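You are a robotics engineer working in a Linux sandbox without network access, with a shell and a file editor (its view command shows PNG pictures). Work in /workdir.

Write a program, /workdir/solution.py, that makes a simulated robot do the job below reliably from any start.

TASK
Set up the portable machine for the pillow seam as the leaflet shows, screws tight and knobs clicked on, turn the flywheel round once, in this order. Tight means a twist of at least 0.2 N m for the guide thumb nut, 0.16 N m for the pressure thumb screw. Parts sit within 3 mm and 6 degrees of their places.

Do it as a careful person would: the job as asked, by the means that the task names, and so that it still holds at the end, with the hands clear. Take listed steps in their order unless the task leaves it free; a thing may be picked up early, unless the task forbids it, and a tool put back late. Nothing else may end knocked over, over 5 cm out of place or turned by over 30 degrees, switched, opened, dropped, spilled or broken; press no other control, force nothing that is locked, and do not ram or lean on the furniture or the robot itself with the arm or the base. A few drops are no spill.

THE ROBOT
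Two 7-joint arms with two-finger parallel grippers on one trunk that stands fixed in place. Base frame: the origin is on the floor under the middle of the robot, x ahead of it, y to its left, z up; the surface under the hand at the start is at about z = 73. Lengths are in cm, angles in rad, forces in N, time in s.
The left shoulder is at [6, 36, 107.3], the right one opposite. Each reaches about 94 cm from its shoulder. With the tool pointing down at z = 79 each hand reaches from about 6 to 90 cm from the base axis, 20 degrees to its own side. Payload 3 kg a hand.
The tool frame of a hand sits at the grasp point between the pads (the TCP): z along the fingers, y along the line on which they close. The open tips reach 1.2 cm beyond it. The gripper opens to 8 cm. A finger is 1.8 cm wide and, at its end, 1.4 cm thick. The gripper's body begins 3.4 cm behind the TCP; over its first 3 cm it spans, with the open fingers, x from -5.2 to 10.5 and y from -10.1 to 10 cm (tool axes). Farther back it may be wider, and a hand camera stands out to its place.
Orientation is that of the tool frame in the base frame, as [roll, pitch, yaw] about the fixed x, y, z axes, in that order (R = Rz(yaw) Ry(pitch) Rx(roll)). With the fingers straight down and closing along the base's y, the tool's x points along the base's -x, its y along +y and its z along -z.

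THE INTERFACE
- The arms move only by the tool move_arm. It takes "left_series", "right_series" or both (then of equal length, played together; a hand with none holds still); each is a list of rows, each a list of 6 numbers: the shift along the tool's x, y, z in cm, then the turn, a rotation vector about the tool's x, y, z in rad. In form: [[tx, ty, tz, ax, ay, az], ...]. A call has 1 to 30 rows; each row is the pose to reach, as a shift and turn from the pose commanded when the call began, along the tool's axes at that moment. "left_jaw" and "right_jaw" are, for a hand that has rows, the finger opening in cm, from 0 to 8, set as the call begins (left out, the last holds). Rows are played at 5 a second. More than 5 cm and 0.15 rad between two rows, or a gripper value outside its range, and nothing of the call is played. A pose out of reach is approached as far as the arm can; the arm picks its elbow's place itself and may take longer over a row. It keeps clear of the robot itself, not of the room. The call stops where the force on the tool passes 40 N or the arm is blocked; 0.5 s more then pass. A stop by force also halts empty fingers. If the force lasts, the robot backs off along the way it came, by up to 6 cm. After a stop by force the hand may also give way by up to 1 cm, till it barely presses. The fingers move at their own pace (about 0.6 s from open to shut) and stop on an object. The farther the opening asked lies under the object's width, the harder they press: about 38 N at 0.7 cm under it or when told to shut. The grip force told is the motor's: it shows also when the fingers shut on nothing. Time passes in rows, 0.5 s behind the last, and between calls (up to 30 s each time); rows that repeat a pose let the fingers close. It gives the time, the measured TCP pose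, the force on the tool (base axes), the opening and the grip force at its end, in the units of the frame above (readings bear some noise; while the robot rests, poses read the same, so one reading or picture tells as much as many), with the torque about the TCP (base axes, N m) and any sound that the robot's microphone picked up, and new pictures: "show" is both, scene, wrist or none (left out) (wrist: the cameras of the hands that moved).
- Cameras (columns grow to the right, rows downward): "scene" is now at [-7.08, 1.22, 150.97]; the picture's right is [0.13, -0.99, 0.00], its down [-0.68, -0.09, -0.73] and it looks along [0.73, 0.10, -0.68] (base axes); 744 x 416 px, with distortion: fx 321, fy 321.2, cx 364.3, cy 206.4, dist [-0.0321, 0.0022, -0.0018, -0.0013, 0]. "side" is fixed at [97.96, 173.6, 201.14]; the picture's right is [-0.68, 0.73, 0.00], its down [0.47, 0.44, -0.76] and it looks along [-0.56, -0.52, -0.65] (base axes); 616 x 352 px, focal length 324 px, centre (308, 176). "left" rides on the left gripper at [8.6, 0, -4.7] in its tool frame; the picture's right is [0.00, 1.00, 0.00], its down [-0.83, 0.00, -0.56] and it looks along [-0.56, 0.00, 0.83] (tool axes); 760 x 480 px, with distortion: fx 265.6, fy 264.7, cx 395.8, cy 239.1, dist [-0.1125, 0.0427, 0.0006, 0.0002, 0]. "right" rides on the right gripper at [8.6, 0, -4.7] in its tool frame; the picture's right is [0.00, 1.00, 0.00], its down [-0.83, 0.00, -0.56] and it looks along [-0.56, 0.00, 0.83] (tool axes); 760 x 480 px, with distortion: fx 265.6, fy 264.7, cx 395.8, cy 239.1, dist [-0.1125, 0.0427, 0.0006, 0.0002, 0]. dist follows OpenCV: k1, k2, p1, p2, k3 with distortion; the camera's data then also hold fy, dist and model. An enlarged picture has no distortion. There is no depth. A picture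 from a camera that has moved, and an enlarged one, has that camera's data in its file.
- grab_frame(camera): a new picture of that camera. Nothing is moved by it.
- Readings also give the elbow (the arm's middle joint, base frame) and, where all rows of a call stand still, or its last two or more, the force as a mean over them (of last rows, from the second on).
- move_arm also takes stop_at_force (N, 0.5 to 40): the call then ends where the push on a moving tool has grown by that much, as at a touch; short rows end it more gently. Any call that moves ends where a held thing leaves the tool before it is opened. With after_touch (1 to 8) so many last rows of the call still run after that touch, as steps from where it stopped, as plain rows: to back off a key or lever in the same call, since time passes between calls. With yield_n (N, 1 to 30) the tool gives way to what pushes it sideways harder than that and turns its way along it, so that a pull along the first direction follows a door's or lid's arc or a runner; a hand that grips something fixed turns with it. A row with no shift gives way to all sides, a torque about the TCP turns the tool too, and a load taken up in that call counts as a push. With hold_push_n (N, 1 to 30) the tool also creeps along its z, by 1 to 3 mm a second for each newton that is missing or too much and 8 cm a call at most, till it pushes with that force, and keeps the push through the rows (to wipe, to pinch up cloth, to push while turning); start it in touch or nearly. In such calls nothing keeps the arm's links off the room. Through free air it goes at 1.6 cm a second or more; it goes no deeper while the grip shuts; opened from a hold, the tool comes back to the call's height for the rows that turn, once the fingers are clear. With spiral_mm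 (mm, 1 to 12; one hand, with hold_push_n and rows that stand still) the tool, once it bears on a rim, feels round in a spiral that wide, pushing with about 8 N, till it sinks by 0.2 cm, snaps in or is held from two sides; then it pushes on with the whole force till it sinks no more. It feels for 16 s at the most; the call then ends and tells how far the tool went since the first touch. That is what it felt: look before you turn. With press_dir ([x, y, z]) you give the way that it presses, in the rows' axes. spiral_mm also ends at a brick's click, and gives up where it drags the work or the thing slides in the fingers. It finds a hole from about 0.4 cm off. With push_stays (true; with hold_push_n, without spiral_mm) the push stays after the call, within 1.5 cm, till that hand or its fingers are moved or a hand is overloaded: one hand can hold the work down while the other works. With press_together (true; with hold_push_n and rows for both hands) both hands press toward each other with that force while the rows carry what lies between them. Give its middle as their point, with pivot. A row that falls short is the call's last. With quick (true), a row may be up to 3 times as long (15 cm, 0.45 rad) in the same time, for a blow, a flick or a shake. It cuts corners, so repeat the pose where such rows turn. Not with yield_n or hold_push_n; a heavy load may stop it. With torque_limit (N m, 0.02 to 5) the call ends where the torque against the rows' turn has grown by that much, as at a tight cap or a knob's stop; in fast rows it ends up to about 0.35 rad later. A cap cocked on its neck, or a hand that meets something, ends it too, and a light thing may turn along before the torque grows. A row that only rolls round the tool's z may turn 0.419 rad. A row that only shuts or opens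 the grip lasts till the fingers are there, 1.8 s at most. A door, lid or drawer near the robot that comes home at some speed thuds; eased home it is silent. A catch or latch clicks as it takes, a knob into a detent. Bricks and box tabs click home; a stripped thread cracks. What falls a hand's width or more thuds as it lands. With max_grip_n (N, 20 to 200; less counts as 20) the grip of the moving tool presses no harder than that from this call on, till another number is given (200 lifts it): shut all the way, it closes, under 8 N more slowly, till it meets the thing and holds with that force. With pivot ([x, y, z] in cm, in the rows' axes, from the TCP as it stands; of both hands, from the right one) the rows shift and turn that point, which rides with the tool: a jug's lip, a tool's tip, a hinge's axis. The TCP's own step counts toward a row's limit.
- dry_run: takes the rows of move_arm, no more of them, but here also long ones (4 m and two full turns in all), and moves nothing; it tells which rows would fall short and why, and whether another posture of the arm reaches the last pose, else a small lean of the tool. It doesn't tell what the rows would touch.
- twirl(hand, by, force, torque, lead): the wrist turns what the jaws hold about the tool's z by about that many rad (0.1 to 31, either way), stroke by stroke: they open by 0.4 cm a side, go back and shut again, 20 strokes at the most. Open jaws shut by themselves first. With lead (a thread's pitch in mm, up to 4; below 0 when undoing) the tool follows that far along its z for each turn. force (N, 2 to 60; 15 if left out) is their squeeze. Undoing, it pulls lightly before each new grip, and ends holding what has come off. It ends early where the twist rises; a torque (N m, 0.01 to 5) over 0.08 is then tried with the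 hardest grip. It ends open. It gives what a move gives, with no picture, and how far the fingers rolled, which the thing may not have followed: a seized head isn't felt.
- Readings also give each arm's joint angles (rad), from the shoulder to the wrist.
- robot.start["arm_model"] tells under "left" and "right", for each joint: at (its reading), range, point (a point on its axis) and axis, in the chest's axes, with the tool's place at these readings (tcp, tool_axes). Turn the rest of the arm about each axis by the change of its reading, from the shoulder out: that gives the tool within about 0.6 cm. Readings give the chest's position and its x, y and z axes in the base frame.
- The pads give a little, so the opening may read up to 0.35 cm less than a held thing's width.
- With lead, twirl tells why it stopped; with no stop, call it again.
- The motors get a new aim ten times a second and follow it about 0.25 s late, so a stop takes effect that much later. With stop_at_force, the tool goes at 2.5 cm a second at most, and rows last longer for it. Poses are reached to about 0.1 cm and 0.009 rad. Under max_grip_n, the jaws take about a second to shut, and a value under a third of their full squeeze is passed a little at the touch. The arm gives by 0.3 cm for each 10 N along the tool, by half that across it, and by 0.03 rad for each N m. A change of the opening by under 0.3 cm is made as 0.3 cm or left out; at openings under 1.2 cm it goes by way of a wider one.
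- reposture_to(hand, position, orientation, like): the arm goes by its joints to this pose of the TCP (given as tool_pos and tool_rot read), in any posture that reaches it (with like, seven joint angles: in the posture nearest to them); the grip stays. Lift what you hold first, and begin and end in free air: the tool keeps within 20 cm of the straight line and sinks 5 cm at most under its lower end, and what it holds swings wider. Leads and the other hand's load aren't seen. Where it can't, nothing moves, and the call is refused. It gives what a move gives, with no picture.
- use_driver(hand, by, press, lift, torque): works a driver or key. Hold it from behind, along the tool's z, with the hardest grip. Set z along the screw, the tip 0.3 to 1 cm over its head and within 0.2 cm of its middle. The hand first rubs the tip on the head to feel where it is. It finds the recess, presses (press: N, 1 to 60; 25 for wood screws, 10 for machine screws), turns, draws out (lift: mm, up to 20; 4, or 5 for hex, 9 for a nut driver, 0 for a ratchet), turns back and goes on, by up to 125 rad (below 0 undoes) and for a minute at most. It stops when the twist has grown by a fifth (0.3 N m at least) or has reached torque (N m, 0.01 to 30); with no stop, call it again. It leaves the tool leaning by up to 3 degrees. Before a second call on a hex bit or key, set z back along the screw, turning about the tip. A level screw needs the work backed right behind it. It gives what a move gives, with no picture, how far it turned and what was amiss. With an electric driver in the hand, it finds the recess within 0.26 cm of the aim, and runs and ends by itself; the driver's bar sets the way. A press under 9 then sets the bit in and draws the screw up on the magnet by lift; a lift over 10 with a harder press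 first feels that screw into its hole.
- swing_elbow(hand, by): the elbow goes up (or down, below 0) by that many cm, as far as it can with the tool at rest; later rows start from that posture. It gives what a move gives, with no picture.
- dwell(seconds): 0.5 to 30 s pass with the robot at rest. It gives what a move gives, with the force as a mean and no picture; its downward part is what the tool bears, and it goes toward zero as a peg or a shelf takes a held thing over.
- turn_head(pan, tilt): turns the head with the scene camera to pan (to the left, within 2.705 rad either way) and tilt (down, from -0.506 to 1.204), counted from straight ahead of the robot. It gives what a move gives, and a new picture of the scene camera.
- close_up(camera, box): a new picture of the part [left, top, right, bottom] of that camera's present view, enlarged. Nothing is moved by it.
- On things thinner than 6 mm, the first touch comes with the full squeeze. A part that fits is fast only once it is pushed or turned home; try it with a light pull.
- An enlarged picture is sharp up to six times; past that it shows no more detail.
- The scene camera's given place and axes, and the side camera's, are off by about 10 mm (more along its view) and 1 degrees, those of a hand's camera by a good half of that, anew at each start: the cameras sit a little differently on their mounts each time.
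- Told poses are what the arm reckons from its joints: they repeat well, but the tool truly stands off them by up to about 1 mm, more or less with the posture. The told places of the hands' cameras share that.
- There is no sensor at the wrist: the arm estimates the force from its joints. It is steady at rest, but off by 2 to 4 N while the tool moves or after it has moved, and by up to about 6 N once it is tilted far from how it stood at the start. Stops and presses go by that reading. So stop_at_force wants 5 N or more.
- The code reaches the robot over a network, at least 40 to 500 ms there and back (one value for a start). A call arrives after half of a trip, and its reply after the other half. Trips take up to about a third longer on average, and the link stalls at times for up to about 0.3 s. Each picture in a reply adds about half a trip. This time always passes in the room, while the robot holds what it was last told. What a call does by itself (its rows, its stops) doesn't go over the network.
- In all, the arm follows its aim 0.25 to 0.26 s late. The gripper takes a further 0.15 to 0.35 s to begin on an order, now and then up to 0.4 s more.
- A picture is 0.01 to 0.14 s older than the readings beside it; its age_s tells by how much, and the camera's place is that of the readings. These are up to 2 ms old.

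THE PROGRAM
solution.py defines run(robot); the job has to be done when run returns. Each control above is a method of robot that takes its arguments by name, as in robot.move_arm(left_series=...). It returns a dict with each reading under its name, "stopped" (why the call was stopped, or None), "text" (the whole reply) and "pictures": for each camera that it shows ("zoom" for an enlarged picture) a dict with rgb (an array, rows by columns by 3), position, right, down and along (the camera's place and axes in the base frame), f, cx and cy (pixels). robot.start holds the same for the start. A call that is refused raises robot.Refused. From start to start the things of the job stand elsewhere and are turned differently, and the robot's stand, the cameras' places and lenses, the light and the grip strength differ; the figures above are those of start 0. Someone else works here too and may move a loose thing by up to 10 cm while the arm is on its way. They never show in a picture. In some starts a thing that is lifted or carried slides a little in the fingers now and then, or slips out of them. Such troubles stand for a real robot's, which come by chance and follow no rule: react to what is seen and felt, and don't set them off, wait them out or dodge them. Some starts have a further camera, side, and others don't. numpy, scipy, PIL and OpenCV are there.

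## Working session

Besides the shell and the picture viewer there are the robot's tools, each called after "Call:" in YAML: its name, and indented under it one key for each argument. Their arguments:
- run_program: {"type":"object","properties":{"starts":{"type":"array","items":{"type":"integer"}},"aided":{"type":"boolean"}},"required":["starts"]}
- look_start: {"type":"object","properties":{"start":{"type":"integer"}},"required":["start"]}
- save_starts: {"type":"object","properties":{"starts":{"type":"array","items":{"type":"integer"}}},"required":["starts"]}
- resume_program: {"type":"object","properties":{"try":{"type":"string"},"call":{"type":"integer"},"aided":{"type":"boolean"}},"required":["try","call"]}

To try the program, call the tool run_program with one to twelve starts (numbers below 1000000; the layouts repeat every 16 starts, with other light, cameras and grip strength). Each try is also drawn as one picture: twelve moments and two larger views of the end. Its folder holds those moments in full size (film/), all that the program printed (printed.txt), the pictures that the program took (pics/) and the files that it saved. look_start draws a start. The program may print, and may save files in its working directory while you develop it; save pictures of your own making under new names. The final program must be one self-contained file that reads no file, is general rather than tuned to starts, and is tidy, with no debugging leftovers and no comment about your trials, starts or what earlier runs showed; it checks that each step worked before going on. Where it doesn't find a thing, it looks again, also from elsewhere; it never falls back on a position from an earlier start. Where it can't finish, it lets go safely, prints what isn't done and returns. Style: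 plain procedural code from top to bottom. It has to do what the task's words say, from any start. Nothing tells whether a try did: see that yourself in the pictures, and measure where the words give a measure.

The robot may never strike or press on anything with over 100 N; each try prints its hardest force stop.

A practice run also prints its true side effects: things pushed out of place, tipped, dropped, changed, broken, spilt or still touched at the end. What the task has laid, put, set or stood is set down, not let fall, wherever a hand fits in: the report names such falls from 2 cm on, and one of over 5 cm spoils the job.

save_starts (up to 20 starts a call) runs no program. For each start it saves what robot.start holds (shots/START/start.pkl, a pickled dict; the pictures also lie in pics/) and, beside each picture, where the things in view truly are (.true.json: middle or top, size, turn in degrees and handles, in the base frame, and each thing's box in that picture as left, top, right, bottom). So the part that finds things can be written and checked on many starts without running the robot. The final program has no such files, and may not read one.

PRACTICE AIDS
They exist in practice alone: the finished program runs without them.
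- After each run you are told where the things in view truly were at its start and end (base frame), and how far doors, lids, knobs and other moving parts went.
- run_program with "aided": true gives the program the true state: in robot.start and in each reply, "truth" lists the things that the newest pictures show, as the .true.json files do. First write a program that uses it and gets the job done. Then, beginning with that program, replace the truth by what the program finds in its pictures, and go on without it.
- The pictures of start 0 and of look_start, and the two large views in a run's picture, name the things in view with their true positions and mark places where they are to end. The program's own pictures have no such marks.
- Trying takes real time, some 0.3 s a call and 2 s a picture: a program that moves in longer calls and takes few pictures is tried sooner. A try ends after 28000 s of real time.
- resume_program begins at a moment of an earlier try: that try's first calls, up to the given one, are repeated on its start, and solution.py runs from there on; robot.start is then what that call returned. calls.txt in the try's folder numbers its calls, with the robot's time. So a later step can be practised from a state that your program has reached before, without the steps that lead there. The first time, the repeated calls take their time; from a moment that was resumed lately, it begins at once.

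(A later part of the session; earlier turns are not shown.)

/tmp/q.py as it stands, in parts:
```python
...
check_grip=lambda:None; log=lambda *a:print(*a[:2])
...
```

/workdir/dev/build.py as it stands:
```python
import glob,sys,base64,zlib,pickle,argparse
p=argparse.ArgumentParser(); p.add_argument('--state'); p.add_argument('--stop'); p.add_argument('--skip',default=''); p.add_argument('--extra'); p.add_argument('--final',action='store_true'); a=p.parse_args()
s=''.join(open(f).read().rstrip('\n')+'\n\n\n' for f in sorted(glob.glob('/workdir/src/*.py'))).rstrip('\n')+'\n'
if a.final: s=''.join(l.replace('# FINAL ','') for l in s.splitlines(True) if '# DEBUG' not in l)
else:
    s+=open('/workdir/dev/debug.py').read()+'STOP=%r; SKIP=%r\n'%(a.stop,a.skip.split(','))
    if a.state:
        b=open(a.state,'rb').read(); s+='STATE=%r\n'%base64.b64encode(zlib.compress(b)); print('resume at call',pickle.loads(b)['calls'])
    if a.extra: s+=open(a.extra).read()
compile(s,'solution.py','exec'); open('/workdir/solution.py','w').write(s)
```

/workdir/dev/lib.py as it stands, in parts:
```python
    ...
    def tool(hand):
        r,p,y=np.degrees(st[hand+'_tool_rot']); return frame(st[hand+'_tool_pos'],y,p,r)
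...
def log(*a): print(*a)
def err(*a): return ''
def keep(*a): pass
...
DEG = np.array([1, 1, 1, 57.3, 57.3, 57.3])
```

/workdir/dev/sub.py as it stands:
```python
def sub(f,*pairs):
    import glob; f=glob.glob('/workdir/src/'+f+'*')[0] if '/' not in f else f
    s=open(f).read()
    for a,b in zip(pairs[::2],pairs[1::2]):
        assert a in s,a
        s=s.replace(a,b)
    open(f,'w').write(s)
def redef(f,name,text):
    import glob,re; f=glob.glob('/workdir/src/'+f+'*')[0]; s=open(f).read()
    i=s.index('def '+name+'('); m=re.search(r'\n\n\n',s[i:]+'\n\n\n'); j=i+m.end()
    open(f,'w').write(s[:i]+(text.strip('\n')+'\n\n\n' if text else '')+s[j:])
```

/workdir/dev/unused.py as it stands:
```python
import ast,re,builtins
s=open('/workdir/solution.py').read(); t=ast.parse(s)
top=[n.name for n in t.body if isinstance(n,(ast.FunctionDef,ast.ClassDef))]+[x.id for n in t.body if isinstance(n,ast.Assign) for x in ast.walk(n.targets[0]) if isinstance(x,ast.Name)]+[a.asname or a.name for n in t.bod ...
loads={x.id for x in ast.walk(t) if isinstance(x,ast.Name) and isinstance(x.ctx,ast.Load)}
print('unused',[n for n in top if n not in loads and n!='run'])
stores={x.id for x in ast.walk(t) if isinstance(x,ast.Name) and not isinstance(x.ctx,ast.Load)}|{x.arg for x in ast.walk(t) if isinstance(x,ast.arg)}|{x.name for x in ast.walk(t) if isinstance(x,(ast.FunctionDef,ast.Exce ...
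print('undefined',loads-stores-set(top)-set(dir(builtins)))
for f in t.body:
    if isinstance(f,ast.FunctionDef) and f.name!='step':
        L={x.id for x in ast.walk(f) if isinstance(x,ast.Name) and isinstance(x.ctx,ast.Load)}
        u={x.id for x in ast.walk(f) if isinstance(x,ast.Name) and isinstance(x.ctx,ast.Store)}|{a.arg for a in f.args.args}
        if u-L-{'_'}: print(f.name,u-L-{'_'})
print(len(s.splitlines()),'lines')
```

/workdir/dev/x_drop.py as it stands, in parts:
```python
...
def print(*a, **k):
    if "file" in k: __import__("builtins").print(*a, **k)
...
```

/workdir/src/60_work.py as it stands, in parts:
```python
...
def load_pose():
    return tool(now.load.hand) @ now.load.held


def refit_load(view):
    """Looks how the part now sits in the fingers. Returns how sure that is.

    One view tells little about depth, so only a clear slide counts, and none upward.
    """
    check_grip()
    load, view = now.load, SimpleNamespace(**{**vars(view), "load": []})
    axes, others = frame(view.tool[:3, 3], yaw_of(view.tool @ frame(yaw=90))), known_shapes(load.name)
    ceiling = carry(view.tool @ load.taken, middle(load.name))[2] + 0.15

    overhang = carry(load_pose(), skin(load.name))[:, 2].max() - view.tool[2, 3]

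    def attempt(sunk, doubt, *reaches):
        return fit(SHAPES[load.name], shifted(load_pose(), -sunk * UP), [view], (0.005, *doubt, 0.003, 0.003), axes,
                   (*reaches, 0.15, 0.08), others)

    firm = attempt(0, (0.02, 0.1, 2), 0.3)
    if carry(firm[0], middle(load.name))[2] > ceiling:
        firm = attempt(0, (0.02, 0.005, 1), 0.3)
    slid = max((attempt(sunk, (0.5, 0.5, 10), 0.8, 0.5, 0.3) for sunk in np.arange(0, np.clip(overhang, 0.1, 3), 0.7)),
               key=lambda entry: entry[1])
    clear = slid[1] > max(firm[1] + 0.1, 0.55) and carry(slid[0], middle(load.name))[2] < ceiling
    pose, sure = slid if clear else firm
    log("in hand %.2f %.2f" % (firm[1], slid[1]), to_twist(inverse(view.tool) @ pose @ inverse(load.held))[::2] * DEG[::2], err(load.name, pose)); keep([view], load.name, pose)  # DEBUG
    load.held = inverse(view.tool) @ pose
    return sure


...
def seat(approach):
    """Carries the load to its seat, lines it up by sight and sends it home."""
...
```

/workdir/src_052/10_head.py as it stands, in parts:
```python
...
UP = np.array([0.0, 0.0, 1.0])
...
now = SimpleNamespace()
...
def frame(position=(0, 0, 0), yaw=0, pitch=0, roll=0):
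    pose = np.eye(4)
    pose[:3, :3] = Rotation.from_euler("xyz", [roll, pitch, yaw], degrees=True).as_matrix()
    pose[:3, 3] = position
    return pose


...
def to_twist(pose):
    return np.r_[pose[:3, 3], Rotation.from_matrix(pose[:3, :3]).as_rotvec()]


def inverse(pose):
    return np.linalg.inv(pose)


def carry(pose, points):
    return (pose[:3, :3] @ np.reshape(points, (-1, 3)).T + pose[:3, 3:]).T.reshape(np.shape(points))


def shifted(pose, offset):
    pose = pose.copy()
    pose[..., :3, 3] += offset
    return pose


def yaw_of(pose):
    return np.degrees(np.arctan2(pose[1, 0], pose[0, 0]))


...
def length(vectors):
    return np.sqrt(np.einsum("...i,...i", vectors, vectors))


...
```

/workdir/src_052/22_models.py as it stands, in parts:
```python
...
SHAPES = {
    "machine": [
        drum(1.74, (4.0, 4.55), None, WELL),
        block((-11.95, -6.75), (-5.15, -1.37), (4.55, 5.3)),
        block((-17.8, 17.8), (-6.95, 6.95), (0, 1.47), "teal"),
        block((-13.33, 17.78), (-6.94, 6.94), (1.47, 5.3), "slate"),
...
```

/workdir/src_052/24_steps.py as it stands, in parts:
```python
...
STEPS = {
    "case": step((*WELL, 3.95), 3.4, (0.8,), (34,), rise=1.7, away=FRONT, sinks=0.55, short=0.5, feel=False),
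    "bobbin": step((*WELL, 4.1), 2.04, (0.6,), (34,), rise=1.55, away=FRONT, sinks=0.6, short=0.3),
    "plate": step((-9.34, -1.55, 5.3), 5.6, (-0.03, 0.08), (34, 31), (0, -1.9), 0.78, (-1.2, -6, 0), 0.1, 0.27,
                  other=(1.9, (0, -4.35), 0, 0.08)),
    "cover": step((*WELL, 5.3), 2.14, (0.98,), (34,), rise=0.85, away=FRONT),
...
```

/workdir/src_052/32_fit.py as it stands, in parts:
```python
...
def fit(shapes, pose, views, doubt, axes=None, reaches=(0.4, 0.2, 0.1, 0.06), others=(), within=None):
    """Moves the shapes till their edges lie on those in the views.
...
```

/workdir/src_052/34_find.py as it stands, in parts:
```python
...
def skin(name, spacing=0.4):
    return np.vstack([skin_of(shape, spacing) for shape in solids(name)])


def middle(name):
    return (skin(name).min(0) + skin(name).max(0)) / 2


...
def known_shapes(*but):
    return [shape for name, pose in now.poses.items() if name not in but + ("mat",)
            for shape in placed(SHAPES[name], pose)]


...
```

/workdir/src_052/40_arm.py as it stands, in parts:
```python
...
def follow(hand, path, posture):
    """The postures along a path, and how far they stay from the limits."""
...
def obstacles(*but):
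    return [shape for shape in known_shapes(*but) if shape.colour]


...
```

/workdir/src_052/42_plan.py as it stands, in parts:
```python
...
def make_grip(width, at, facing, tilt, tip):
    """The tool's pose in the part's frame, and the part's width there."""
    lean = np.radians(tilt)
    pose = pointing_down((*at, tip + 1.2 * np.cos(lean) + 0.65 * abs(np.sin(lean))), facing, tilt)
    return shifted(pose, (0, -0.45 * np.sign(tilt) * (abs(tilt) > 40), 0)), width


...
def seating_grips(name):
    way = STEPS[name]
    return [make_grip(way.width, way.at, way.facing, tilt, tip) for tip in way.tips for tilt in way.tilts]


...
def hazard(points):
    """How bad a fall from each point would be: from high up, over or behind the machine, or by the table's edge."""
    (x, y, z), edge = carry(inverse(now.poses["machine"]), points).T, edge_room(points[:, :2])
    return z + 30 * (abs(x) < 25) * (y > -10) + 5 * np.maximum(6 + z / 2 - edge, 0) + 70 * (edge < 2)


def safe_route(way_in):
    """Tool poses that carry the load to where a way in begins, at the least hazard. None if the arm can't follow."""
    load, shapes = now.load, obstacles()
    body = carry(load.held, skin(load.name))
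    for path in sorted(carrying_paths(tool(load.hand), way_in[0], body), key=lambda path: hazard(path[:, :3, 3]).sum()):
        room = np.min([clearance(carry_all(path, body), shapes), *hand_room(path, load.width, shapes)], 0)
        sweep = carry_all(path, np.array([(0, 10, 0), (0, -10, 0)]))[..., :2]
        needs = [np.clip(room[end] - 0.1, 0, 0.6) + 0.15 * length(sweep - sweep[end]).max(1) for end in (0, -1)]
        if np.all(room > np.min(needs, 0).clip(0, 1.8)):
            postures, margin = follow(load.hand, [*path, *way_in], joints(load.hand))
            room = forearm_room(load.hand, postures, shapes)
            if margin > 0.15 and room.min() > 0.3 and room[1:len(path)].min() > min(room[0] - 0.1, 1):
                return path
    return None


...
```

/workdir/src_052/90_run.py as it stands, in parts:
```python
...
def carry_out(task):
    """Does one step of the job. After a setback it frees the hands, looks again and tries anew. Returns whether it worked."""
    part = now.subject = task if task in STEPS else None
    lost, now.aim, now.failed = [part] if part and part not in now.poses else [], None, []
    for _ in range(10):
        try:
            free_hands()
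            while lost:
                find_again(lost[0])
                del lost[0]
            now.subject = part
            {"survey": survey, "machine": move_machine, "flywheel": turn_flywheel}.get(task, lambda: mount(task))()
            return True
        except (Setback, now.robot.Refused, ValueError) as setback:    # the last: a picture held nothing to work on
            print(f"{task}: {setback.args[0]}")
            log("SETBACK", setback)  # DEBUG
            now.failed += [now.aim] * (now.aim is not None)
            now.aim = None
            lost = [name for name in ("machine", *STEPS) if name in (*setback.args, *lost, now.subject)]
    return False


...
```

```bash
cd /workdir && cat src/40_arm.py; cat src/10_head.py; cat /tmp/q.py
```

```text
# ---------------------------------------------------------------- what the arms can reach

def read_arm(start, hand):
    model, chest = start["arm_model"][hand], frame(start["chest position"])
    chest[:3, :3] = np.transpose(start["chest axes"])
    low, high = np.transpose(model["range"])
    low[3] = 0.5    # the elbow is straight there
    return SimpleNamespace(at=np.array(model["at"]), low=low, high=high, tool=tool(hand),
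                           points=carry(chest, model["point"]), axes=unit(model["axis"] @ chest[:3, :3].T))


def arm_frames(hand, angles):
    """For rows of joint angles: the tool's poses, and the joints' points and axes."""
    arm, chain, points, axes = now.arms[hand], np.tile(np.eye(4), (len(angles), 1, 1)), [], []
    for point, axis, angle in zip(arm.points, arm.axes, (angles - arm.at).T):
        points.append(chain[:, :3, :3] @ point + chain[:, :3, 3])
        axes.append(chain[:, :3, :3] @ axis)
        chain[:, :3, :3] = chain[:, :3, :3] @ Rotation.from_rotvec(angle[:, None] * axis).as_matrix()
        chain[:, :3, 3] = points[-1] - chain[:, :3, :3] @ point
    return chain @ arm.tool, np.stack(points, 1), np.stack(axes, 1)


def solve_arm(hand, goals, angles, rounds, ease=0.0):
    """Joint angles for the goals, and how far they stay from the limits (below zero if a goal is missed).

    With ease, the elbow also moves up, and away from the limits and the wall.
    """
    arm = now.arms[hand]
    for count in range(rounds):
        tools, points, axes = arm_frames(hand, angles)
        miss = np.c_[(goals[:, :3, 3] - tools[:, :3, 3]) / 50,
                     Rotation.from_matrix(goals[:, :3, :3] @ tools[:, :3, :3].swapaxes(1, 2)).as_rotvec()]
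        effect = np.concatenate([np.cross(axes, tools[:, None, :3, 3] - points) / 50, axes], 2).swapaxes(1, 2)
        wish = np.clip(angles, arm.low + 0.4, arm.high - 0.4) - angles - angles * (0, 0, 0.15, 0, 0.15, 0, 0)
        if "wall" in now.poses:
            crowding = np.maximum(now.poses["wall"][1, 3] + WALL + 18 - points[:, 3, 1], 0)
            wish[:, :3] += crowding[:, None] * np.cross(axes[:, :3], points[:, 3:4] - points[:, :3])[..., 1] / 300
        wish = wish[..., None] * ease * (count < rounds - 4)
        change = wish + effect.swapaxes(1, 2) @ np.linalg.solve(effect @ effect.swapaxes(1, 2) + 1e-4 * np.eye(6),
                                                                miss[..., None] - effect @ wish)
        change = change[..., 0] / np.maximum(1, abs(change).max(1) / 0.4)
        angles = np.clip(angles + change, arm.low, arm.high)
    return angles, np.where(length(miss) < 0.005, np.minimum(angles - arm.low, arm.high - angles).min(1), -1)


def postures_for(hand, goals):
    """The easiest posture for each goal."""
    arm, found = now.arms[hand], []
    for wrist in np.linspace(arm.low[6], arm.high[6], 7)[1::2]:
        found.append(solve_arm(hand, goals, np.tile([0.3, 0.4, 0, 1.8, 0, 1.0, wrist], (len(goals), 1)), 30, 0.8))
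    angles, margins = map(np.array, zip(*found))
    best = np.argmax(np.minimum(margins, 0.3) - 0.1 * abs(angles[..., 4]), 0)
    return angles[best, np.arange(len(goals))]


def follow(hand, path, posture):
    """The postures along a path, and how far they stay from the limits."""
    postures, margin = [posture], 1.0
    for pose in path:
        angles, margins = solve_arm(hand, pose[None], postures[-1][None], 6)
        postures.append(angles[0])
        margin = min(margin, margins[0])
    return np.array(postures[1:]), margin


def obstacles(*but):
    return [shape for shape in known_shapes(*but) if shape.colour]


def standing(shapes):
    """Those that stand out over the trays' floors."""
    return [shape for shape in shapes if shape.pose[2, 3] + shape.half[2] > now.table + 0.9 or shape.half[0] < 9]


def clearance(points, shapes, enough=3.0):
    """For each set of points, how near it comes to the shapes."""
    gaps, centres = np.full(len(points), enough), points.mean(1)
    radii = length(points - centres[:, None]).max(1)
    for shape in shapes:
        near = distance_to(shape, centres) - radii < np.where(gaps > 0, gaps, -np.inf)
        if near.any():
            gaps[near] = np.minimum(gaps[near], distance_to(shape, points[near]).min(1))
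    return gaps


def carry_all(poses, points):
    return points @ poses[:, :3, :3].swapaxes(1, 2) + poses[:, None, :3, 3]


def hand_room(poses, opening, shapes):
    """How much room the fingers and the rest of the hand have at each pose."""
    fingers = carry_all(poses, np.vstack([skin_of(shape, 0.45) for shape in hand_shapes(opening)[:6]]))
    body = carry_all(poses, np.vstack([skin_of(shape, 1.1) for shape in hand_shapes(opening)[6:]]))
    grounded = np.minimum(clearance(fingers, shapes), fingers[..., 2].min(1) - now.table) < -0.2
    return (np.where(grounded, -1, clearance(fingers + 0.25 * UP, standing(shapes))),
            np.minimum(clearance(body, shapes), body[..., 2].min(1) - now.table))


def other(hand):
    return HANDS[hand == "left"]


def forearm_room(hand, angles, shapes):
    """How far the arm stays from the shapes, the table and the other hand in each posture."""
    tools, points, axes = arm_frames(hand, angles)
    elbow, wrist, flange, inward = points[:, 3], points[:, 5], points[:, 6], (8.2 if hand == "right" else -8.2) * axes[:, 5]
    balls = np.stack([flange - back * tools[:, :3, 2] for back in (0, 4.5, 9, 13.5)]
                     + [wrist + part * (elbow - wrist) + side * inward * (1 - part)
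                        for part in (0, 0.15, 0.3, 0.5, 0.75, 1) for side in (0, 1)], 1)
    apart = length(np.hstack([balls[..., :2], tools[:, None, :2, 3]]) - PARKED[other(hand)]).min(1) - 18
    return np.min([clearance(balls, shapes, 10.0), clearance(points[:, 2:4], shapes, 14.0) - 4,
                   balls[..., 2].min(1) - now.table - 2.5, apart], 0) - 5.5


def is_near(pose, second, distance):
    """Whether two poses are alike, a turn of 4 degrees counting as about a centimetre."""
    return length(to_twist(inverse(pose) @ second) * (1, 1, 1, 15, 15, 15)) < distance


def failures_like(pose):
    """How often this step has gone wrong with the tool aimed at about this pose."""
    return sum(is_near(failed, pose, 4) for failed in now.failed)


def rate_paths(paths, opening, shapes, hands=HANDS):
    """Rates ways out from a place. paths[i] lists tool poses from that place to the travel height.

    For each hand that can follow one, yields an approach: its merit, both its ends, the posture at its top and the
    room that the fingers have. It counts for less if something blocks the camera's sight or the closing fingers, or if
    one like it has failed.
    """
    fingers, body = np.full((2, len(paths)), 3.0)
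    for poses in paths.swapaxes(0, 1):
        free = (fingers > 0) & (body > 0.1)
        if free.any():
            fingers[free], body[free] = np.minimum((fingers[free], body[free]), hand_room(poses[free], opening, shapes))
    numbers = np.flatnonzero((fingers > 0) & (body > 0.1))
    if not len(numbers):
        return
    sight = carry_all(paths[numbers, 0], np.linspace((1, 0, 0), (8.4, 0, -4.6), 12))
    hampered = (clearance(sight, standing(shapes)) < 0.3) | (hand_room(paths[numbers, 0], opening - SLACK, shapes)[0] < 0)
    for hand in hands:
        angles, margin, room = postures_for(hand, paths[numbers, 0]), 0.4, 3.0
        for poses in paths[numbers].swapaxes(0, 1):
            angles, margins = solve_arm(hand, poses, angles, 10)
            margin, room = np.minimum(margin, margins), np.minimum(room, forearm_room(hand, angles, shapes))
        for i in np.flatnonzero((margin > 0.1) & (room > 0.3)):
            merit = 3 * min(fingers[numbers[i]], 0.8) + 1.5 * np.sqrt(body[numbers[i]]) + 0.3 * room[i] + 6 * margin[i]
            merit -= 3 * (hampered[i] + failures_like(paths[numbers[i], 0]))
            yield SimpleNamespace(hand=hand, number=numbers[i], merit=merit - 0.2 * abs(angles[i, [2, 4, 6]]).sum(),
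                                  tool=paths[numbers[i], 0], top=paths[numbers[i], -1], posture=angles[i],
                                  room=fingers[numbers[i]])


"""Sets up the portable sewing machine for the pillow seam, as the leaflet shows.

Lengths are in cm and angles in degrees unless a name says otherwise. A pose is a 4 x 4 matrix.
"""
from functools import cache
from itertools import combinations, compress, product
from types import SimpleNamespace

import cv2
import numpy as np
from scipy.optimize import least_squares
from scipy.spatial.transform import Rotation

HANDS = ("left", "right")
UP = np.array([0.0, 0.0, 1.0])

# What the program knows at present; run() fills it in.
now = SimpleNamespace()


class Setback(Exception):
    """A step did not go as planned. A second argument, "machine", says that the machine has to be found anew."""


class NoWay(Setback):
    """No way was found to handle a part where it lies."""


# ---------------------------------------------------------------- poses

def frame(position=(0, 0, 0), yaw=0, pitch=0, roll=0):
    pose = np.eye(4)
    pose[:3, :3] = Rotation.from_euler("xyz", [roll, pitch, yaw], degrees=True).as_matrix()
    pose[:3, 3] = position
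    return pose


def pointing_down(position, yaw=0, tilt=0):
    """A tool pose. The camera looks toward yaw, and tilt swings the fingertips that way."""
    return frame(position, yaw, 180 - tilt)


def from_twist(twist):
    pose = np.eye(4)
    pose[:3, :3] = Rotation.from_rotvec(twist[3:]).as_matrix()
    pose[:3, 3] = twist[:3]
    return pose


def to_twist(pose):
    return np.r_[pose[:3, 3], Rotation.from_matrix(pose[:3, :3]).as_rotvec()]


def inverse(pose):
    return np.linalg.inv(pose)


def carry(pose, points):
    return (pose[:3, :3] @ np.reshape(points, (-1, 3)).T + pose[:3, 3:]).T.reshape(np.shape(points))


def shifted(pose, offset):
    pose = pose.copy()
    pose[..., :3, 3] += offset
    return pose


def yaw_of(pose):
    return np.degrees(np.arctan2(pose[1, 0], pose[0, 0]))


def angles_of(pose):
    """Roll, pitch and yaw in rad."""
    yaw = yaw_of(pose)
    rest = frame(yaw=-yaw) @ pose
    return np.array([np.arctan2(-rest[1, 2], rest[1, 1]), np.arctan2(-rest[2, 0], rest[0, 0]), np.radians(yaw)])


def length(vectors):
    return np.sqrt(np.einsum("...i,...i", vectors, vectors))


def unit(vectors):
    return vectors / (length(vectors)[..., None] + 1e-12)


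def between(first, last, step, turn_rad):
    """Evenly spaced poses after first, up to last."""
    twist = to_twist(inverse(first) @ last)
    count = int(np.ceil(max(length(twist[:3]) / step, length(twist[3:]) / turn_rad, 1)))
    return [first @ from_twist(twist * (i + 1) / count) for i in range(count)]


exec(open('dev/lib.py').read())
state('runs/053_start211/state_pin.pkl'); now.poses={'mat':now.poses['mat']}; M=pic_of('runs/052_start211'); ims=[]
check_grip=lambda:None; log=lambda *a:print(*a[:2])
for hand,calls in (('right',(740,744,749)),('left',(787,791,793,795,800)),(sys.argv[1],(837,842,846,848))):
    held=inverse(make_grip(0.6,(0,0),90,0,2.9)[0])
    now.load=SimpleNamespace(name='pin',hand=hand,held=held,taken=held)
    for c in calls:
        v=loadview(M[c],hand,None,0.6,now.first[hand].mount); v.tool=now.tools[hand]=v.tool@now.tool_error[hand]
        print(c,end=' '); refit_load(v); 
        if c in(740,749,787,795,837): ims.append(draw(v,SHAPES['pin'],load_pose(),300))
montage(ims,5)
```

```bash
cd /workdir && timeout 500 python3 /tmp/q.py left; cat dev/debug.py | head -120
```

```text
740 in hand 0.31 0.75 [-0.126  1.736  2.153]
744 in hand 0.75 0.75 [-0.    -0.007 -0.386]
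749 in hand 0.78 0.75 [ 0.001 -0.059 -1.821]
787 in hand 0.27 0.85 [0.133 2.488 0.36 ]
791 in hand 0.46 0.67 [-0.184  0.099 10.861]
793 in hand 0.72 0.72 [ 0.    -0.003  0.001]
795 in hand 0.67 0.72 [-0.001 -0.025 -0.362]
800 in hand 0.27 0.34 [-0.     0.01  -0.667]
837 in hand 0.85 0.84 [-0.     0.069 -0.4  ]
842 in hand 0.78 0.81 [-0.003  0.024 -0.58 ]
846 in hand 0.75 0.75 [-0.002  0.005  0.187]
848 in hand 0.79 0.79 [-0.002 -0.    -0.005]

# ---- debugging aids
import pickle, base64, zlib, time as _time
np.set_printoptions(precision=2, suppress=True, linewidth=200)
DEG = np.array([1, 1, 1, 57.3, 57.3, 57.3])
AB={'portable machine':'machine','bobbin case':'case','wound bobbin':'bobbin','throat plate':'plate','bobbin cover':'cover','half-inch edge guide':'guide','guide thumb nut':'nut','bed extension':'extension','width knob':'width knob','tension knob':'tension knob','pressure thumb screw':'screw','spare bobbin':'spare bobbin','spool holder pin':'pin','spool felt':'felt','top spool':'spool','spool cap':'cap'}
now.calls = 0; now.done_stages = []; TRUTH = {}; KEPT = [0]; LASTM = []; LASTP = {}
def log(*a):
    with open("log.txt", "a") as f: print("[%d %.0fs]" % (now.calls, now.readings.get("time", 0)), *a, file=f)
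_call = call
def call(control, **arguments):
    reply = _call(control, **arguments)
    t = reply.get("truth")
    if t:
        for th in (t["things"] if isinstance(t, dict) and "things" in t else t):
            if th["name"] in AB: TRUTH[AB[th["name"]]] = th
    if "machine" in TRUTH:
        m = np.r_[TRUTH["machine"]["centre"], TRUTH["machine"]["yaw"] / 8, TRUTH["machine"]["tilt"]]
        if LASTM and abs(m - LASTM[-1]).max() > 0.25 and now.subject != "machine": log("MOVED", (m - LASTM[-1]) * (1, 1, 1, 8, 1))
        LASTM.append(m)
    for n, th in TRUTH.items():
        held = getattr(now, "load", None) and now.load.name == n
        if n in LASTP and n != "machine" and not held and length(np.subtract(th["centre"], LASTP[n][0])) > 0.9:
            log("SHIFT", n, np.subtract(th["centre"], LASTP[n][0]), "since", LASTP[n][1], control, "hands %.0f %.0f" % tuple(length(tool(h)[:3, 3] - th["centre"]) for h in HANDS))
        if n not in LASTP or LASTP[n][2] is not th: LASTP[n] = th["centre"], now.calls, th
    with open("trace.txt", "a") as f:
        n = getattr(now, "subject", None); h = now.load.hand if getattr(now, "load", None) else None
        print("[%d]" % now.calls, control[:5], {k: v for k, v in arguments.items() if k[-3:] in ("jaw", "h_n", "rce")}, h and now.readings[h + "_ft_force"], h and tool(h)[:3, 3], n in STEPS and on_machine(n), "| pin" if n in ON_PIN else "", on_machine("pin") if n in ON_PIN else "", file=f)
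    return reply
def err(name, pose=None, spot=None):
    pose = now.poses.get(name) if pose is None else pose
    if name not in TRUTH or pose is None: return ""
    t = TRUTH[name]
    if name == "machine":
        s = (0, 0, 0) if spot is None else spot
        return "ERR %s yaw %.1f" % (carry(pose, s) - carry(frame((*t["centre"][:2], t["centre"][2] - 11.2), t["yaw"]), s), (yaw_of(pose) - t["yaw"] + 180) % 360 - 180)
    return "ERR %s tilt %.0f/%d" % (carry(pose, middle(name)) - t["centre"], np.degrees(np.arccos(np.clip(pose[2, 2], -1, 1))), t["tilt"])
def on_machine(name):
    if name not in TRUTH or "machine" not in TRUTH: return ""
    m, t = TRUTH["machine"], TRUTH[name]
    return "%s yaw %.0f tilt %d" % (carry(inverse(frame((*m["centre"][:2], m["centre"][2] - 11.2), m["yaw"])), t["centre"]) - middle(name) - STEPS[name].seat, t["yaw"] - m["yaw"], t["tilt"])
def descr(a):
    T=a.tool; y=np.degrees(np.arctan2(-T[0,1],T[1,1])); t=np.degrees(np.arctan2(-T[2,0],-T[2,2]))
    return '%s(%.0f,%.0f) y%.0f t%.0f m%.1f'%(a.hand[0],T[0,3],T[1,3],y,t,a.merit)
def keep(views, name, pose):
    for v in views:
        p,a=outline(v,edges_of(SHAPES[name]),pose); k=in_sight(v,p,placed(SHAPES[name],pose)+known_shapes(name)); im=v.image.copy()
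        for q in np.round(project(v,p[k])).astype(int): im[q[1]-1:q[1]+2,q[0]-1:q[0]+2]=(255,0,255); im[q[1],q[0]]=(255,255,0)
        KEPT[0]+=1; cv2.imwrite("k%03d_%03d_%s.jpg"%(now.calls,KEPT[0],name.replace(" ","")),im[::-1,::-1,::-1])
def checkpoint(name):
    if name in now.done_stages or name in SKIP: return True
    pickle.dump({k: v for k, v in vars(now).items() if k not in ("robot", "readings")}, open("state_%s.pkl" % name.replace(" ", ""), "wb"))
    now.done_stages.append(name); log("=====", name)
    if name == STOP: raise SystemExit
    return False
def restore(robot):
    if "arm_model" in robot.start and robot.start.get("time", 0) == 0: return False
    vars(now).update(clicked=set(), aim=None, failed=[], run_down=0)
    vars(now).update(pickle.loads(zlib.decompress(base64.b64decode(STATE))), robot=robot, tools={}); note_readings(robot.start)
    return True
def final_look():
    m = now.poses.get("machine", frame((65, 10, 73)))
    call("turn_head", pan=float(np.arctan2(m[1, 3], m[0, 3] + 7)), tilt=0.75)
    log("FINAL", "; ".join("%s %s" % (n, on_machine(n)) for n in STEPS))

_move = move
def move(hand, *poses, **options):
    q0 = joints(hand); ok = _move(hand, *poses, **options)
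    if "mat" in now.poses and "leaflet" in now.poses:
        r = forearm_room(hand, joints(hand)[None], obstacles(*[now.subject] * (now.subject == "machine")))[0]
        if r < 0.5 or "blocked" in (now.readings["stopped"] or ""): log("ARM %.1f" % r, hand, q0, joints(hand), tool(hand)[:3, 3])
    return ok
```

```bash
cd /workdir && ls runs | tail -30; grep -l "forearm" runs/*/printed.txt | tail -20; grep -h "ARM" runs/053*/printed.txt | head -20
```

```text
049_start194
049_start195
049_start196
050_start190
050_start196
050_start197
050_start198
050_start199
050_start200
050_start201
050_start202
050_start203
050_start204
050_start205
050_start206
051_start196
052_start207
052_start208
052_start209
052_start210
052_start211
052_start212
052_start213
052_start214
052_start215
052_start217
052_start218
052_start219
053_start211
053_start213
runs/013_start3/printed.txt
runs/021_start8/printed.txt
runs/052_start213/printed.txt
```

```bash
cd /workdir && sed -n '/===== pin/,$p' runs/053_start213/log.txt | cut -c1-220 | head -60; grep -n "forearm" runs/05*/log.txt runs/04*/log.txt | cut -c1-220 | head
```

```text
[767 1585s] ===== pin
[768 1588s] plan pin r(75,-28) y115 t24 m6.2 r(62,6) y-178 t-75 m3.3 False
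[771 1597s] seen 0.84 [ 0.25  0.25 -0.16] ERR [ 0.01  0.21 -0.07] tilt 99/99
[773 1601s] seen 0.89 [ 0.03 -0.04 -0.  ] ERR [ 0.05  0.16 -0.01] tilt 99/99
[775 1604s] seen 0.82 [ 0.01 -0.03  0.03] ERR [0.06 0.14 0.02] tilt 99/99
[780 1612s] gripped 2.28 2.36
[782 1614s] in hand 0.51 0.55 [0.01 0.01 0.35] ERR [ 0.1   0.31 -0.02] tilt 99/98
[782 1614s] route (array([6.2 , 9.37]), 33)
[785 1625s] posture [ 0.78  0.75  0.01  1.88 -2.22  0.96 -0.42] [ 1.42  0.95 -0.73  1.82 -1.97  0.57 -0.18]
[786 1625s] in hand 0.56 0.57 [-0.04  0.01  0.49] ERR [ 0.1   0.3  -0.16] tilt 1/3
[788 1630s] lowered [-0.03 -0.21 -0.07] [1.0, 4.2, 5.6] ERR [-0.02  0.05 -0.15] tilt 0/2
[789 1631s] plan pin r(62,6) y2 t25 m5.5 r(69,2) y32 t25 m7.3 True
[794 1642s] seen 0.81 [-0.05 -0.04 -0.15] ERR [-0.02  0.12  0.07] tilt 0/0
[796 1646s] seen 0.85 [ 0.02  0.02 -0.08] ERR [-0.01  0.13  0.03] tilt 0/0
[798 1649s] seen 0.87 [-0.01 -0.   -0.06] ERR [-0.02  0.13  0.05] tilt 0/0
[803 1657s] gripped 0.58 0.6
[805 1659s] in hand 0.83 0.82 [ 0.01  0.03 -0.59] ERR [-0.02  0.13  0.04] tilt 1/0
[805 1659s] route (array([13.37, 29.45]), 11)
[807 1664s] posture [ 0.75  0.44 -0.22  1.74  0.18  0.54 -0.13] [ 0.54  0.43  0.    1.74  0.01  0.54 -0.03]
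[809 1667s] in hand 0.78 0.80 [ 0.01  0.02 -0.56] ERR [ 0.05  0.1  -0.03] tilt 1/0
[809 1667s] machine 0.92 [ 0.13  0.09 -0.01  0.    0.   -0.17] ERR [ 0.13 -0.    0.04] yaw 0.3
[811 1670s] in hand 0.75 0.78 [ 0.    0.01 -0.84] ERR [0.07 0.1  0.02] tilt 2/0
[811 1670s] machine 0.91 [-0.07 -0.05 -0.03 -0.    0.   -0.06] ERR [0.08 0.07 0.02] yaw 0.3
[813 1672s] in hand 0.78 0.79 [-0.   -0.01 -0.07] ERR [0.05 0.09 0.02] tilt 2/0
[813 1672s] machine 0.89 [-0.01 -0.   -0.02 -0.01 -0.    0.08] ERR [ 0.08  0.08 -0.01] yaw 0.3
[815 1675s] in hand 0.72 0.76 [ 0.    0.01 -0.04] ERR [ 0.06  0.09 -0.03] tilt 2/0
[815 1675s] machine 0.90 [ 0.01 -0.03  0.03 -0.01  0.   -0.04] ERR [0.05 0.08 0.02] yaw 0.3
[820 1682s] stopped row 7 (right hand): the force on the tool changed [2.4, 0.7, 1.0] short by [-0.03 -0.02 -0.93]
[820 1682s] lowered [-0.01  0.02  0.78] [2.4, 0.7, 1.0] ERR [0.23 0.22 0.07] tilt 2/1
[821 1700s] pressed 8 [-0.29 -0.06  0.01] [7.0, -4.8, 9.4]  [': [-0.36, -0.1, -0.78]'] [ 0.15 -0.49  0.12] yaw -76 tilt 10
[823 1702s] lowered [-0.29 -0.06  0.01] [6.2, -3.7, 6.2] ERR [ 0.1   0.12 -0.1 ] tilt 3/10
[824 1704s] pressed 28 [-0.25 -0.05 -0.02] [2.4, -5.8, 27.3]  [] [ 0.15 -0.49  0.12] yaw -76 tilt 10
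[829 1712s] in hand 0.81 0.81 [-0.03 -0.06 -3.28] ERR [ 0.02  0.32 -0.09] tilt 6/8
[829 1712s] machine 0.94 [-0.01  0.08  0.    0.    0.    0.04] ERR [0.13 0.09 0.02] yaw 0.3
[831 1716s] in hand 0.80 0.75 [ 0.01  0.03 -1.47] ERR [ 0.21  0.27 -0.11] tilt 7/7
[831 1716s] machine 0.91 [ 0.03 -0.07  0.01 -0.    0.   -0.11] ERR [0.06 0.06 0.04] yaw 0.2
[833 1718s] in hand 0.79 0.79 [ 0.    0.01 -0.27] ERR [ 0.2   0.21 -0.07] tilt 0/1
[833 1718s] machine 0.91 [ 0.   -0.    0.01 -0.    0.    0.07] ERR [0.06 0.06 0.05] yaw 0.3
[835 1720s] in hand 0.79 0.78 [-0.    0.   -0.02] ERR [ 0.28  0.2  -0.11] tilt 1/0
[835 1720s] machine 0.89 [-0.   -0.    0.   -0.01 -0.   -0.01] ERR [0.06 0.06 0.05] yaw 0.3
[840 1728s] stopped row 9 (right hand): the force on the tool changed [2.7, 0.3, 1.4] short by [ 0.02 -0.07 -0.55]
[840 1728s] lowered [0.18 0.12 0.4 ] [2.7, 0.3, 1.4] ERR [ 0.19  0.23 -0.07] tilt 1/1
[841 1731s] !! move_arm snap []
[841 1731s] pressed 28 [ 0.28  0.21 -0.23] [-2.0, -1.5, 28.5]  ['heard: snap'] [-0.02  0.11 -0.07] yaw -74 tilt 0
[847 1738s] machine 0.88 [-0.03 -0.03  0.03 -0.    0.01 -0.07] ERR [0.02 0.09 0.08] yaw 0.2
[847 1738s] SEATED pin 0.80 [-0.01  0.05 -0.1  -0.32 -0.05 -0.  ] true [-0.02  0.11  0.02] yaw -74 tilt 0
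[847 1738s] ===== felt
runs/050_start197/log.txt:445:[1004 2206s] !! move_arm None ['the right forearm leant on something, up to 46 N']
```

```bash
cd /workdir && cat src/24_steps.py; cat dev/lib.py | head -60; cat dev/sub.py
```

```text
def step(seat, width, tips, tilts=(0,), at=(0, 0), rise=1.2, away=(0, 0, 0), sinks=0.0, short=0.22, feel=True,
         push=0, runs=0.0, peek=0.0, facing=90, other=None):
    """How a part is held and fitted.

    seat: its foot on the machine. width: across the grip. tips: heights of the fingertips over its foot, the best
    first. tilts: leans of the hand that fit in at the seat. at: the spot between the fingers. rise: the height over
    the seat at which it clears what it goes on. away: whence it is brought there. sinks: how far it slides home by
    itself once the fingers have met the machine. short: how much higher it may stop and yet have found its seat.
    feel: whether it may be rubbed about to find it. push: the force that clicks it home. runs: how far it runs down
    its thread. peek: how far the hand draws back to see past it. facing: the hand's yaw on it. other: width, at,
    facing and tip of a further grip.
    """
    overview = 7 if any(away) else 3.5      # from this much higher the seat is looked at
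    return SimpleNamespace(**locals())


FRONT = (0, -5, 1)
STEPS = {
    "case": step((*WELL, 3.95), 3.4, (0.8,), (34,), rise=1.7, away=FRONT, sinks=0.55, short=0.5, feel=False),
    "bobbin": step((*WELL, 4.1), 2.04, (0.6,), (34,), rise=1.55, away=FRONT, sinks=0.6, short=0.3),
    "plate": step((-9.34, -1.55, 5.3), 5.6, (-0.03, 0.08), (34, 31), (0, -1.9), 0.78, (-1.2, -6, 0), 0.1, 0.27,
                  other=(1.9, (0, -4.35), 0, 0.08)),
    "cover": step((*WELL, 5.3), 2.14, (0.98,), (34,), rise=0.85, away=FRONT),
    "guide": step((-4.85, -2.64, 5.3), 4.45, (0.15,), (22, 30), (0.92, -2.2), 2.95, FRONT, 0.55,
                  other=(2.72, (1.0, -2.2), 0, 0.15)),
    "nut": step((*STUD, 6.8), 2.56, (0.3,), (28,), rise=1.45, away=FRONT, short=0.5, runs=0.5),
    "extension": step((-15.6, 0, 1.5), 4.26, (3.1,), (20, 28), (0, -2.0), 4.2, (-2, -4, 0), 1.2),
    "width knob": step((*WIDTH, 20.5), 3.16, (0.25,), (0, 15), short=0.55, push=28),
    "tension knob": step((*TENSION, 20.5), 3.16, (0.25,), (0, 15), short=0.55, push=28),
    "screw": step((*PRESSURE, 21.33), 2.56, (0.35,), rise=0.8, short=0.14, runs=0.78),
    "spare bobbin": step((*WINDER, 20.8), 2.04, (0.1,), (0, 15), rise=2.0),
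    "pin": step((*STUB, 20.5), 0.6, (2.9,), (0, 15, 25), short=0.68, push=28, other=(2.36, (0, 0), 90, 0.15)),
    "felt": step((*STUB, 21.65), 3.18, (-0.4, 0.08), (-35, -40), rise=6.2, short=4.5, feel=False, peek=3.3),
    "spool": step((*STUB, 22.03), 2.6, (2.9,), (0, 15), rise=5.8, short=1.0),
    "cap": step((*STUB, 26.55), 2.92, (0.2,), (0, 15), rise=1.3, short=0.4, feel=False, push=28),
}
ON_PIN = ("felt", "spool", "cap")
STANDS = [(x, -4.8, 5.3) for x in (4, 7, 1.5)]    # places on the bed where the pin is stood up; the hand's camera hangs in front
SEARCH_ORDER = ("extension", "spool", "cap", "width knob", "tension knob", "felt", "spare bobbin", "case", "cover", "plate",
                "guide", "bobbin", "pin", "nut", "screw")    # the plainest to see first
REVERSIBLE = ("bobbin", "spare bobbin", "felt", "spool")    # either end may be up
HANDLE = step(None, 6.18, (17.1,), (0, 12, -12), (4.5, 1.9), facing=0)    # the machine is carried by its arm
# Where a part is tried on its seat, one after the other: toward the hand's camera, and sideways.
TRIALS = (0, 0), (-0.18, 0), (0.15, 0), (-0.05, 0.13), (-0.05, -0.13), (-0.35, 0)
NUT_THREAD = 6 * 360    # how far the nut turns on its way down
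TIGHT = {"nut": 0.2, "screw": 0.16}    # N m
HARDEST = 200   # no limit to the grip
GIVE = (0.015, 0.015, 0.028)    # how far the arm gives for each newton
SLACK = 0.7     # the fingers open at least this much wider than a part
STROKE = 93     # the flywheel is turned by this much with one grip
PARKED = {"left": (32, 64), "right": (36, -34)}    # where a hand waits while the other works
TRAVEL = 34     # the hands cross the table at this height


import os; os.environ["OPENBLAS_NUM_THREADS"]="1"
import glob,json,pickle,os,sys,time
for f in sorted(glob.glob('/workdir/src/*.py')): exec(compile(open(f).read(),f,'exec'))
np.set_printoptions(precision=3,suppress=True,linewidth=170)
now.mount_error={h:np.eye(4) for h in HANDS}; now.failed=[]
MOUNT=np.eye(4); MOUNT[:3,:3]=np.c_[[0,1,0],[-.8271,0,-.562],[-.562,0,.8271]]; MOUNT[:3,3]=[8.35,0,-4.55]
def loadpic(f):
    c=json.load(open(f[:-4]+'.json')); c['rgb']=cv2.imread(f)[:,:,::-1].copy(); return c
def loadview(f,hand,tl=None,opening=8,mount=MOUNT):
    v=make_view(loadpic(f),hand,opening); v.tool=tl; v.file=f
    if tl is None: v.tool=v.told@inverse(mount)
    return v
def load_survey(d):
    log=pickle.load(open(d+'/log.pkl','rb'))[0]
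    fs=[f for f in sorted(glob.glob(d+'/pics/*.png')) if '/000_' not in f]
    return [[loadview(f,h,t) for f in fs[5*i:5*i+5]] for i,(h,t) in enumerate(log)]
SURVEYS={0:'runs/015_start0',**{s:'runs/016_start%d'%s for s in(1,3,6,9,10,13)}}
AB={'portable machine':'machine','bobbin case':'case','wound bobbin':'bobbin','throat plate':'plate','bobbin cover':'cover','half-inch edge guide':'guide','guide thumb nut':'nut','bed extension':'extension','width knob':'width knob','tension knob':'tension knob','pressure thumb screw':'screw','spare bobbin':'spare bobbin','spool holder pin':'pin','spool felt':'felt','top spool':'spool','spool cap':'cap'}
def truth(s):
    th={}
    for f in glob.glob(f'/workdir/shots/{s%16}/pics/*.true.json'):
        for t in json.load(open(f))['things']: th[AB[t['name']]]=t
    return th
def montage(ims,cols,out='/workdir/pics/a.png'):
    h=max(i.shape[0] for i in ims); w=max(i.shape[1] for i in ims)
    M=np.zeros((-(-len(ims)//cols)*h,cols*w,3),np.uint8)
    for k,i in enumerate(ims): M[k//cols*h:k//cols*h+i.shape[0],k%cols*w:k%cols*w+i.shape[1]]=np.clip(i,0,255)
    cv2.imwrite(out,M[:,:,::-1])
def draw(view,shapes,pose,size=300,others=(),margin=1.25,at=None,rad=None,text=''):
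    p,a=outline(view,edges_of(shapes),pose); k=in_sight(view,p,placed(shapes,pose)+list(others)); uv=project(view,p)
    if at is None: c=(uv.min(0)+uv.max(0))/2; r=(uv.max(0)-uv.min(0)).max()/2*margin
    else: c=project(view,np.array(at)); r=rad*view.lens[0,0]/carry(inverse(camera_of(view)),at)[2]
    s=-size/2/r; A=np.array([[s,0,size/2-s*c[0]],[0,s,size/2-s*c[1]]])
    im=cv2.warpAffine(view.image,A,(size,size),flags=cv2.INTER_CUBIC)
    for q in uv[k]@A[:,:2].T+A[:,2]:
        q=np.round(q).astype(int)
        if 0<=q.min() and q.max()<size: im[q[1],q[0]]=(255,0,255); 
        if 0<=q.min() and q.max()<size-1: im[q[1]+1,q[0]]=(255,255,0)
    if text: cv2.putText(im,text,(2,11),0,.38,(255,255,0))
    return im
def true_pose(t): return frame((*t['centre'][:2],t['centre'][2]-t['size'][2]/2),t['yaw'])
def old_views():
    V=[]
    for f in sorted(glob.glob('runs/005_start5/pics/*zoom.png'))[:-4]: V.append(loadview(f,'left'))
    for f in sorted(glob.glob('runs/006_start5/pics/*zoom.png')): V.append(loadview(f,'left' if int(os.path.basename(f)[:3])<38 else 'right'))
    return V
def stations_of(V):
    S=[]
    for v in V:
        if S and length(S[-1][0].told[:3,3]-v.told[:3,3])<.2: S[-1].append(v)
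        else: S.append([v])
    return S
import re
def refine_dims(src,insts,reaches=(.2,.15,.1,.07,.05,.05),view_sigma=.1,fixed=(),tilt=.01,prior=.15):
    """src: model text; insts: list of [pose, views, others]; equal literals are tied"""
    names=[n for n in dict.fromkeys(re.findall(r'\d+\.\d+',src)) if n not in fixed]; x0=np.array([float(n) for n in names]); x=x0.copy()
    text=lambda x,f='%.7f': re.sub(r'\d+\.\d+',lambda m:f%x[names.index(m[0])] if m[0] in names else m[0],src)
    nd=len(x); nv=sum(len(i[1]) for i in insts); N=nd+6*len(insts)+3*nv; off=np.zeros((nv,3))
    for reach in reaches:
      for it in range(2):
def sub(f,*pairs):
    import glob; f=glob.glob('/workdir/src/'+f+'*')[0] if '/' not in f else f
    s=open(f).read()
    for a,b in zip(pairs[::2],pairs[1::2]):
        assert a in s,a
        s=s.replace(a,b)
    open(f,'w').write(s)
def redef(f,name,text):
    import glob,re; f=glob.glob('/workdir/src/'+f+'*')[0]; s=open(f).read()
    i=s.index('def '+name+'('); m=re.search(r'\n\n\n',s[i:]+'\n\n\n'); j=i+m.end()
    open(f,'w').write(s[:i]+(text.strip('\n')+'\n\n\n' if text else '')+s[j:])
```

```bash
cd /workdir && cat > /tmp/e.py <<'EOF'
exec(open('dev/sub.py').read())
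redef('60','refit_load','''
def refit_load(view):
    """Looks how the part now sits in the fingers. Returns how sure that is.

    One view tells little about depth, so only a clear slide counts, and none to above where the part was taken.
    """
    check_grip()
    load, view = now.load, SimpleNamespace(**{**vars(view), "load": []})
    axes, others = frame(view.tool[:3, 3], yaw_of(view.tool @ frame(yaw=90))), known_shapes(load.name)
    as_taken = view.tool @ load.taken
    ceiling = carry(as_taken, middle(load.name))[2] + 0.15
    overhang = carry(as_taken, skin(load.name))[:, 2].max() - view.tool[2, 3]

    def attempt(start, doubt, *reaches):
        return fit(SHAPES[load.name], start, [view], (0.005, *doubt, 0.003, 0.003), axes, (*reaches, 0.15, 0.08), others)

    firm = attempt(load_pose(), (0.02, 0.1, 2), 0.3)
    if carry(firm[0], middle(load.name))[2] > ceiling:
        firm = attempt(load_pose(), (0.02, 0.005, 1), 0.3)
    starts = [load_pose()] + [shifted(as_taken, -sunk * UP) for sunk in np.arange(0, min(overhang, 3), 0.7) if overhang > 1.5]
    slid = max((attempt(start, (0.5, 0.5, 10), 0.8, 0.5, 0.3) for start in starts), key=lambda entry: entry[1])
    clear = slid[1] > max(firm[1] + 0.1, 0.55) and carry(slid[0], middle(load.name))[2] < ceiling
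    pose, sure = slid if clear else firm
    log("in hand %.2f %.2f" % (firm[1], slid[1]), to_twist(inverse(view.tool) @ pose @ inverse(load.held))[::2] * DEG[::2], err(load.name, pose)); keep([view], load.name, pose)  # DEBUG
    load.held = inverse(view.tool) @ pose
    return sure
''')
sub('42','''    """Tool poses that carry the load to where a way in begins, at the least hazard. None if the arm can't follow."""
    load, shapes = now.load, obstacles()
''','''    """Tool poses that carry the load to where a way in begins, at the least hazard.

    None if the arm can't follow, or if the hand is to lie so flat and low that the elbow can't be left to itself.
    """
    load, shapes = now.load, obstacles()
    if carry(way_in[-1], (0, 0, -21))[2] < now.table + 17 * length(way_in[-1][:2, 2]):
        return None
''')
sub('90','for _ in range(10):','for _ in range(14):')
EOF
python3 /tmp/e.py && timeout 500 python3 /tmp/q.py left
cat > /tmp/r.py <<'EOF'
exec(open('dev/lib.py').read())
for n in STEPS:
    for g in seating_grips(n):
        T=frame((0,0,STEPS[n].seat[2]+STEPS[n].sinks))@g[0]
        print(n, 'flat margin %.1f'%(carry(T,(0,0,-21))[2]-17*length(T[:2,2])), 'overhang %.2f'%(skin(n)[:,2].max()-g[0][2,3]))
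for t in (0,15,30,-20,48,56,-50,75,-75,99,-99):
    T=frame((0,0,5.3))@make_grip(2.36,(0,0),90,t,0.15)[0]; print(t, '%.1f'%(carry(T,(0,0,-21))[2]-17*length(T[:2,2])))
EOF
python3 /tmp/r.py
```

```text
740 in hand 0.31 0.75 [-0.126  1.736  2.153]
744 in hand 0.75 0.75 [-0.    -0.007 -0.386]
749 in hand 0.78 0.80 [ 0.001 -0.059 -1.821]
787 in hand 0.27 0.85 [0.133 2.488 0.36 ]
791 in hand 0.46 0.67 [-0.22   0.114 11.161]
793 in hand 0.73 0.72 [ 0.001 -0.003  0.044]
795 in hand 0.69 0.71 [-0.001 -0.017 -0.424]
800 in hand 0.28 0.82 [  0.326  -0.899 -16.98 ]
837 in hand 0.85 0.84 [-0.     0.069 -0.4  ]
842 in hand 0.78 0.81 [-0.003  0.024 -0.58 ]
846 in hand 0.75 0.75 [-0.002  0.005  0.187]
848 in hand 0.79 0.79 [-0.002 -0.    -0.005]
case flat margin 14.6 overhang -0.81
bobbin flat margin 14.6 overhang -0.81
plate flat margin 14.6 overhang -0.83
plate flat margin 16.0 overhang -0.83
plate flat margin 14.7 overhang -0.94
plate flat margin 16.1 overhang -0.94
cover flat margin 15.5 overhang -0.76
guide flat margin 20.5 overhang -0.29
guide flat margin 17.1 overhang -0.29
nut flat margin 19.0 overhang -0.26
extension flat margin 21.1 overhang -0.67
extension flat margin 17.7 overhang -0.68
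width knob flat margin 43.0 overhang 0.15
width knob flat margin 38.0 overhang 0.02
tension knob flat margin 43.0 overhang 0.15
tension knob flat margin 38.0 overhang 0.02
screw flat margin 43.9 overhang 0.15
spare bobbin flat margin 43.1 overhang -0.15
spare bobbin flat margin 38.1 overhang -0.28
pin flat margin 45.6 overhang 2.85
pin flat margin 40.6 overhang 2.72
pin flat margin 36.6 overhang 2.69
felt flat margin 30.1 overhang -0.58
felt flat margin 27.7 overhang -0.56
felt flat margin 30.5 overhang -1.06
felt flat margin 28.2 overhang -1.04
spool flat margin 47.1 overhang 0.28
spool flat margin 42.1 overhang 0.15
cap flat margin 49.0 overhang -0.10
cap flat margin 44.0 overhang -0.23
0 27.6
15 22.7
30 16.5
-20 20.7
48 8.2
56 4.3
-50 7.2
75 -4.6
-75 -4.6
99 -14.2
-99 -14.2
```

```bash
cd /workdir && python3 dev/build.py --final && python3 dev/unused.py; awk 'length>130' solution.py; grep -n "DEBUG\|truth\|open(" solution.py; cp solution.py final_c.py; rm -rf src_054; cp -r src src_054; wc -l solution.py
```

```text
unused []
undefined set()
2235 lines
2107:def bring_into_open(name):
2154:        bring_into_open(name)
2235 solution.py
```

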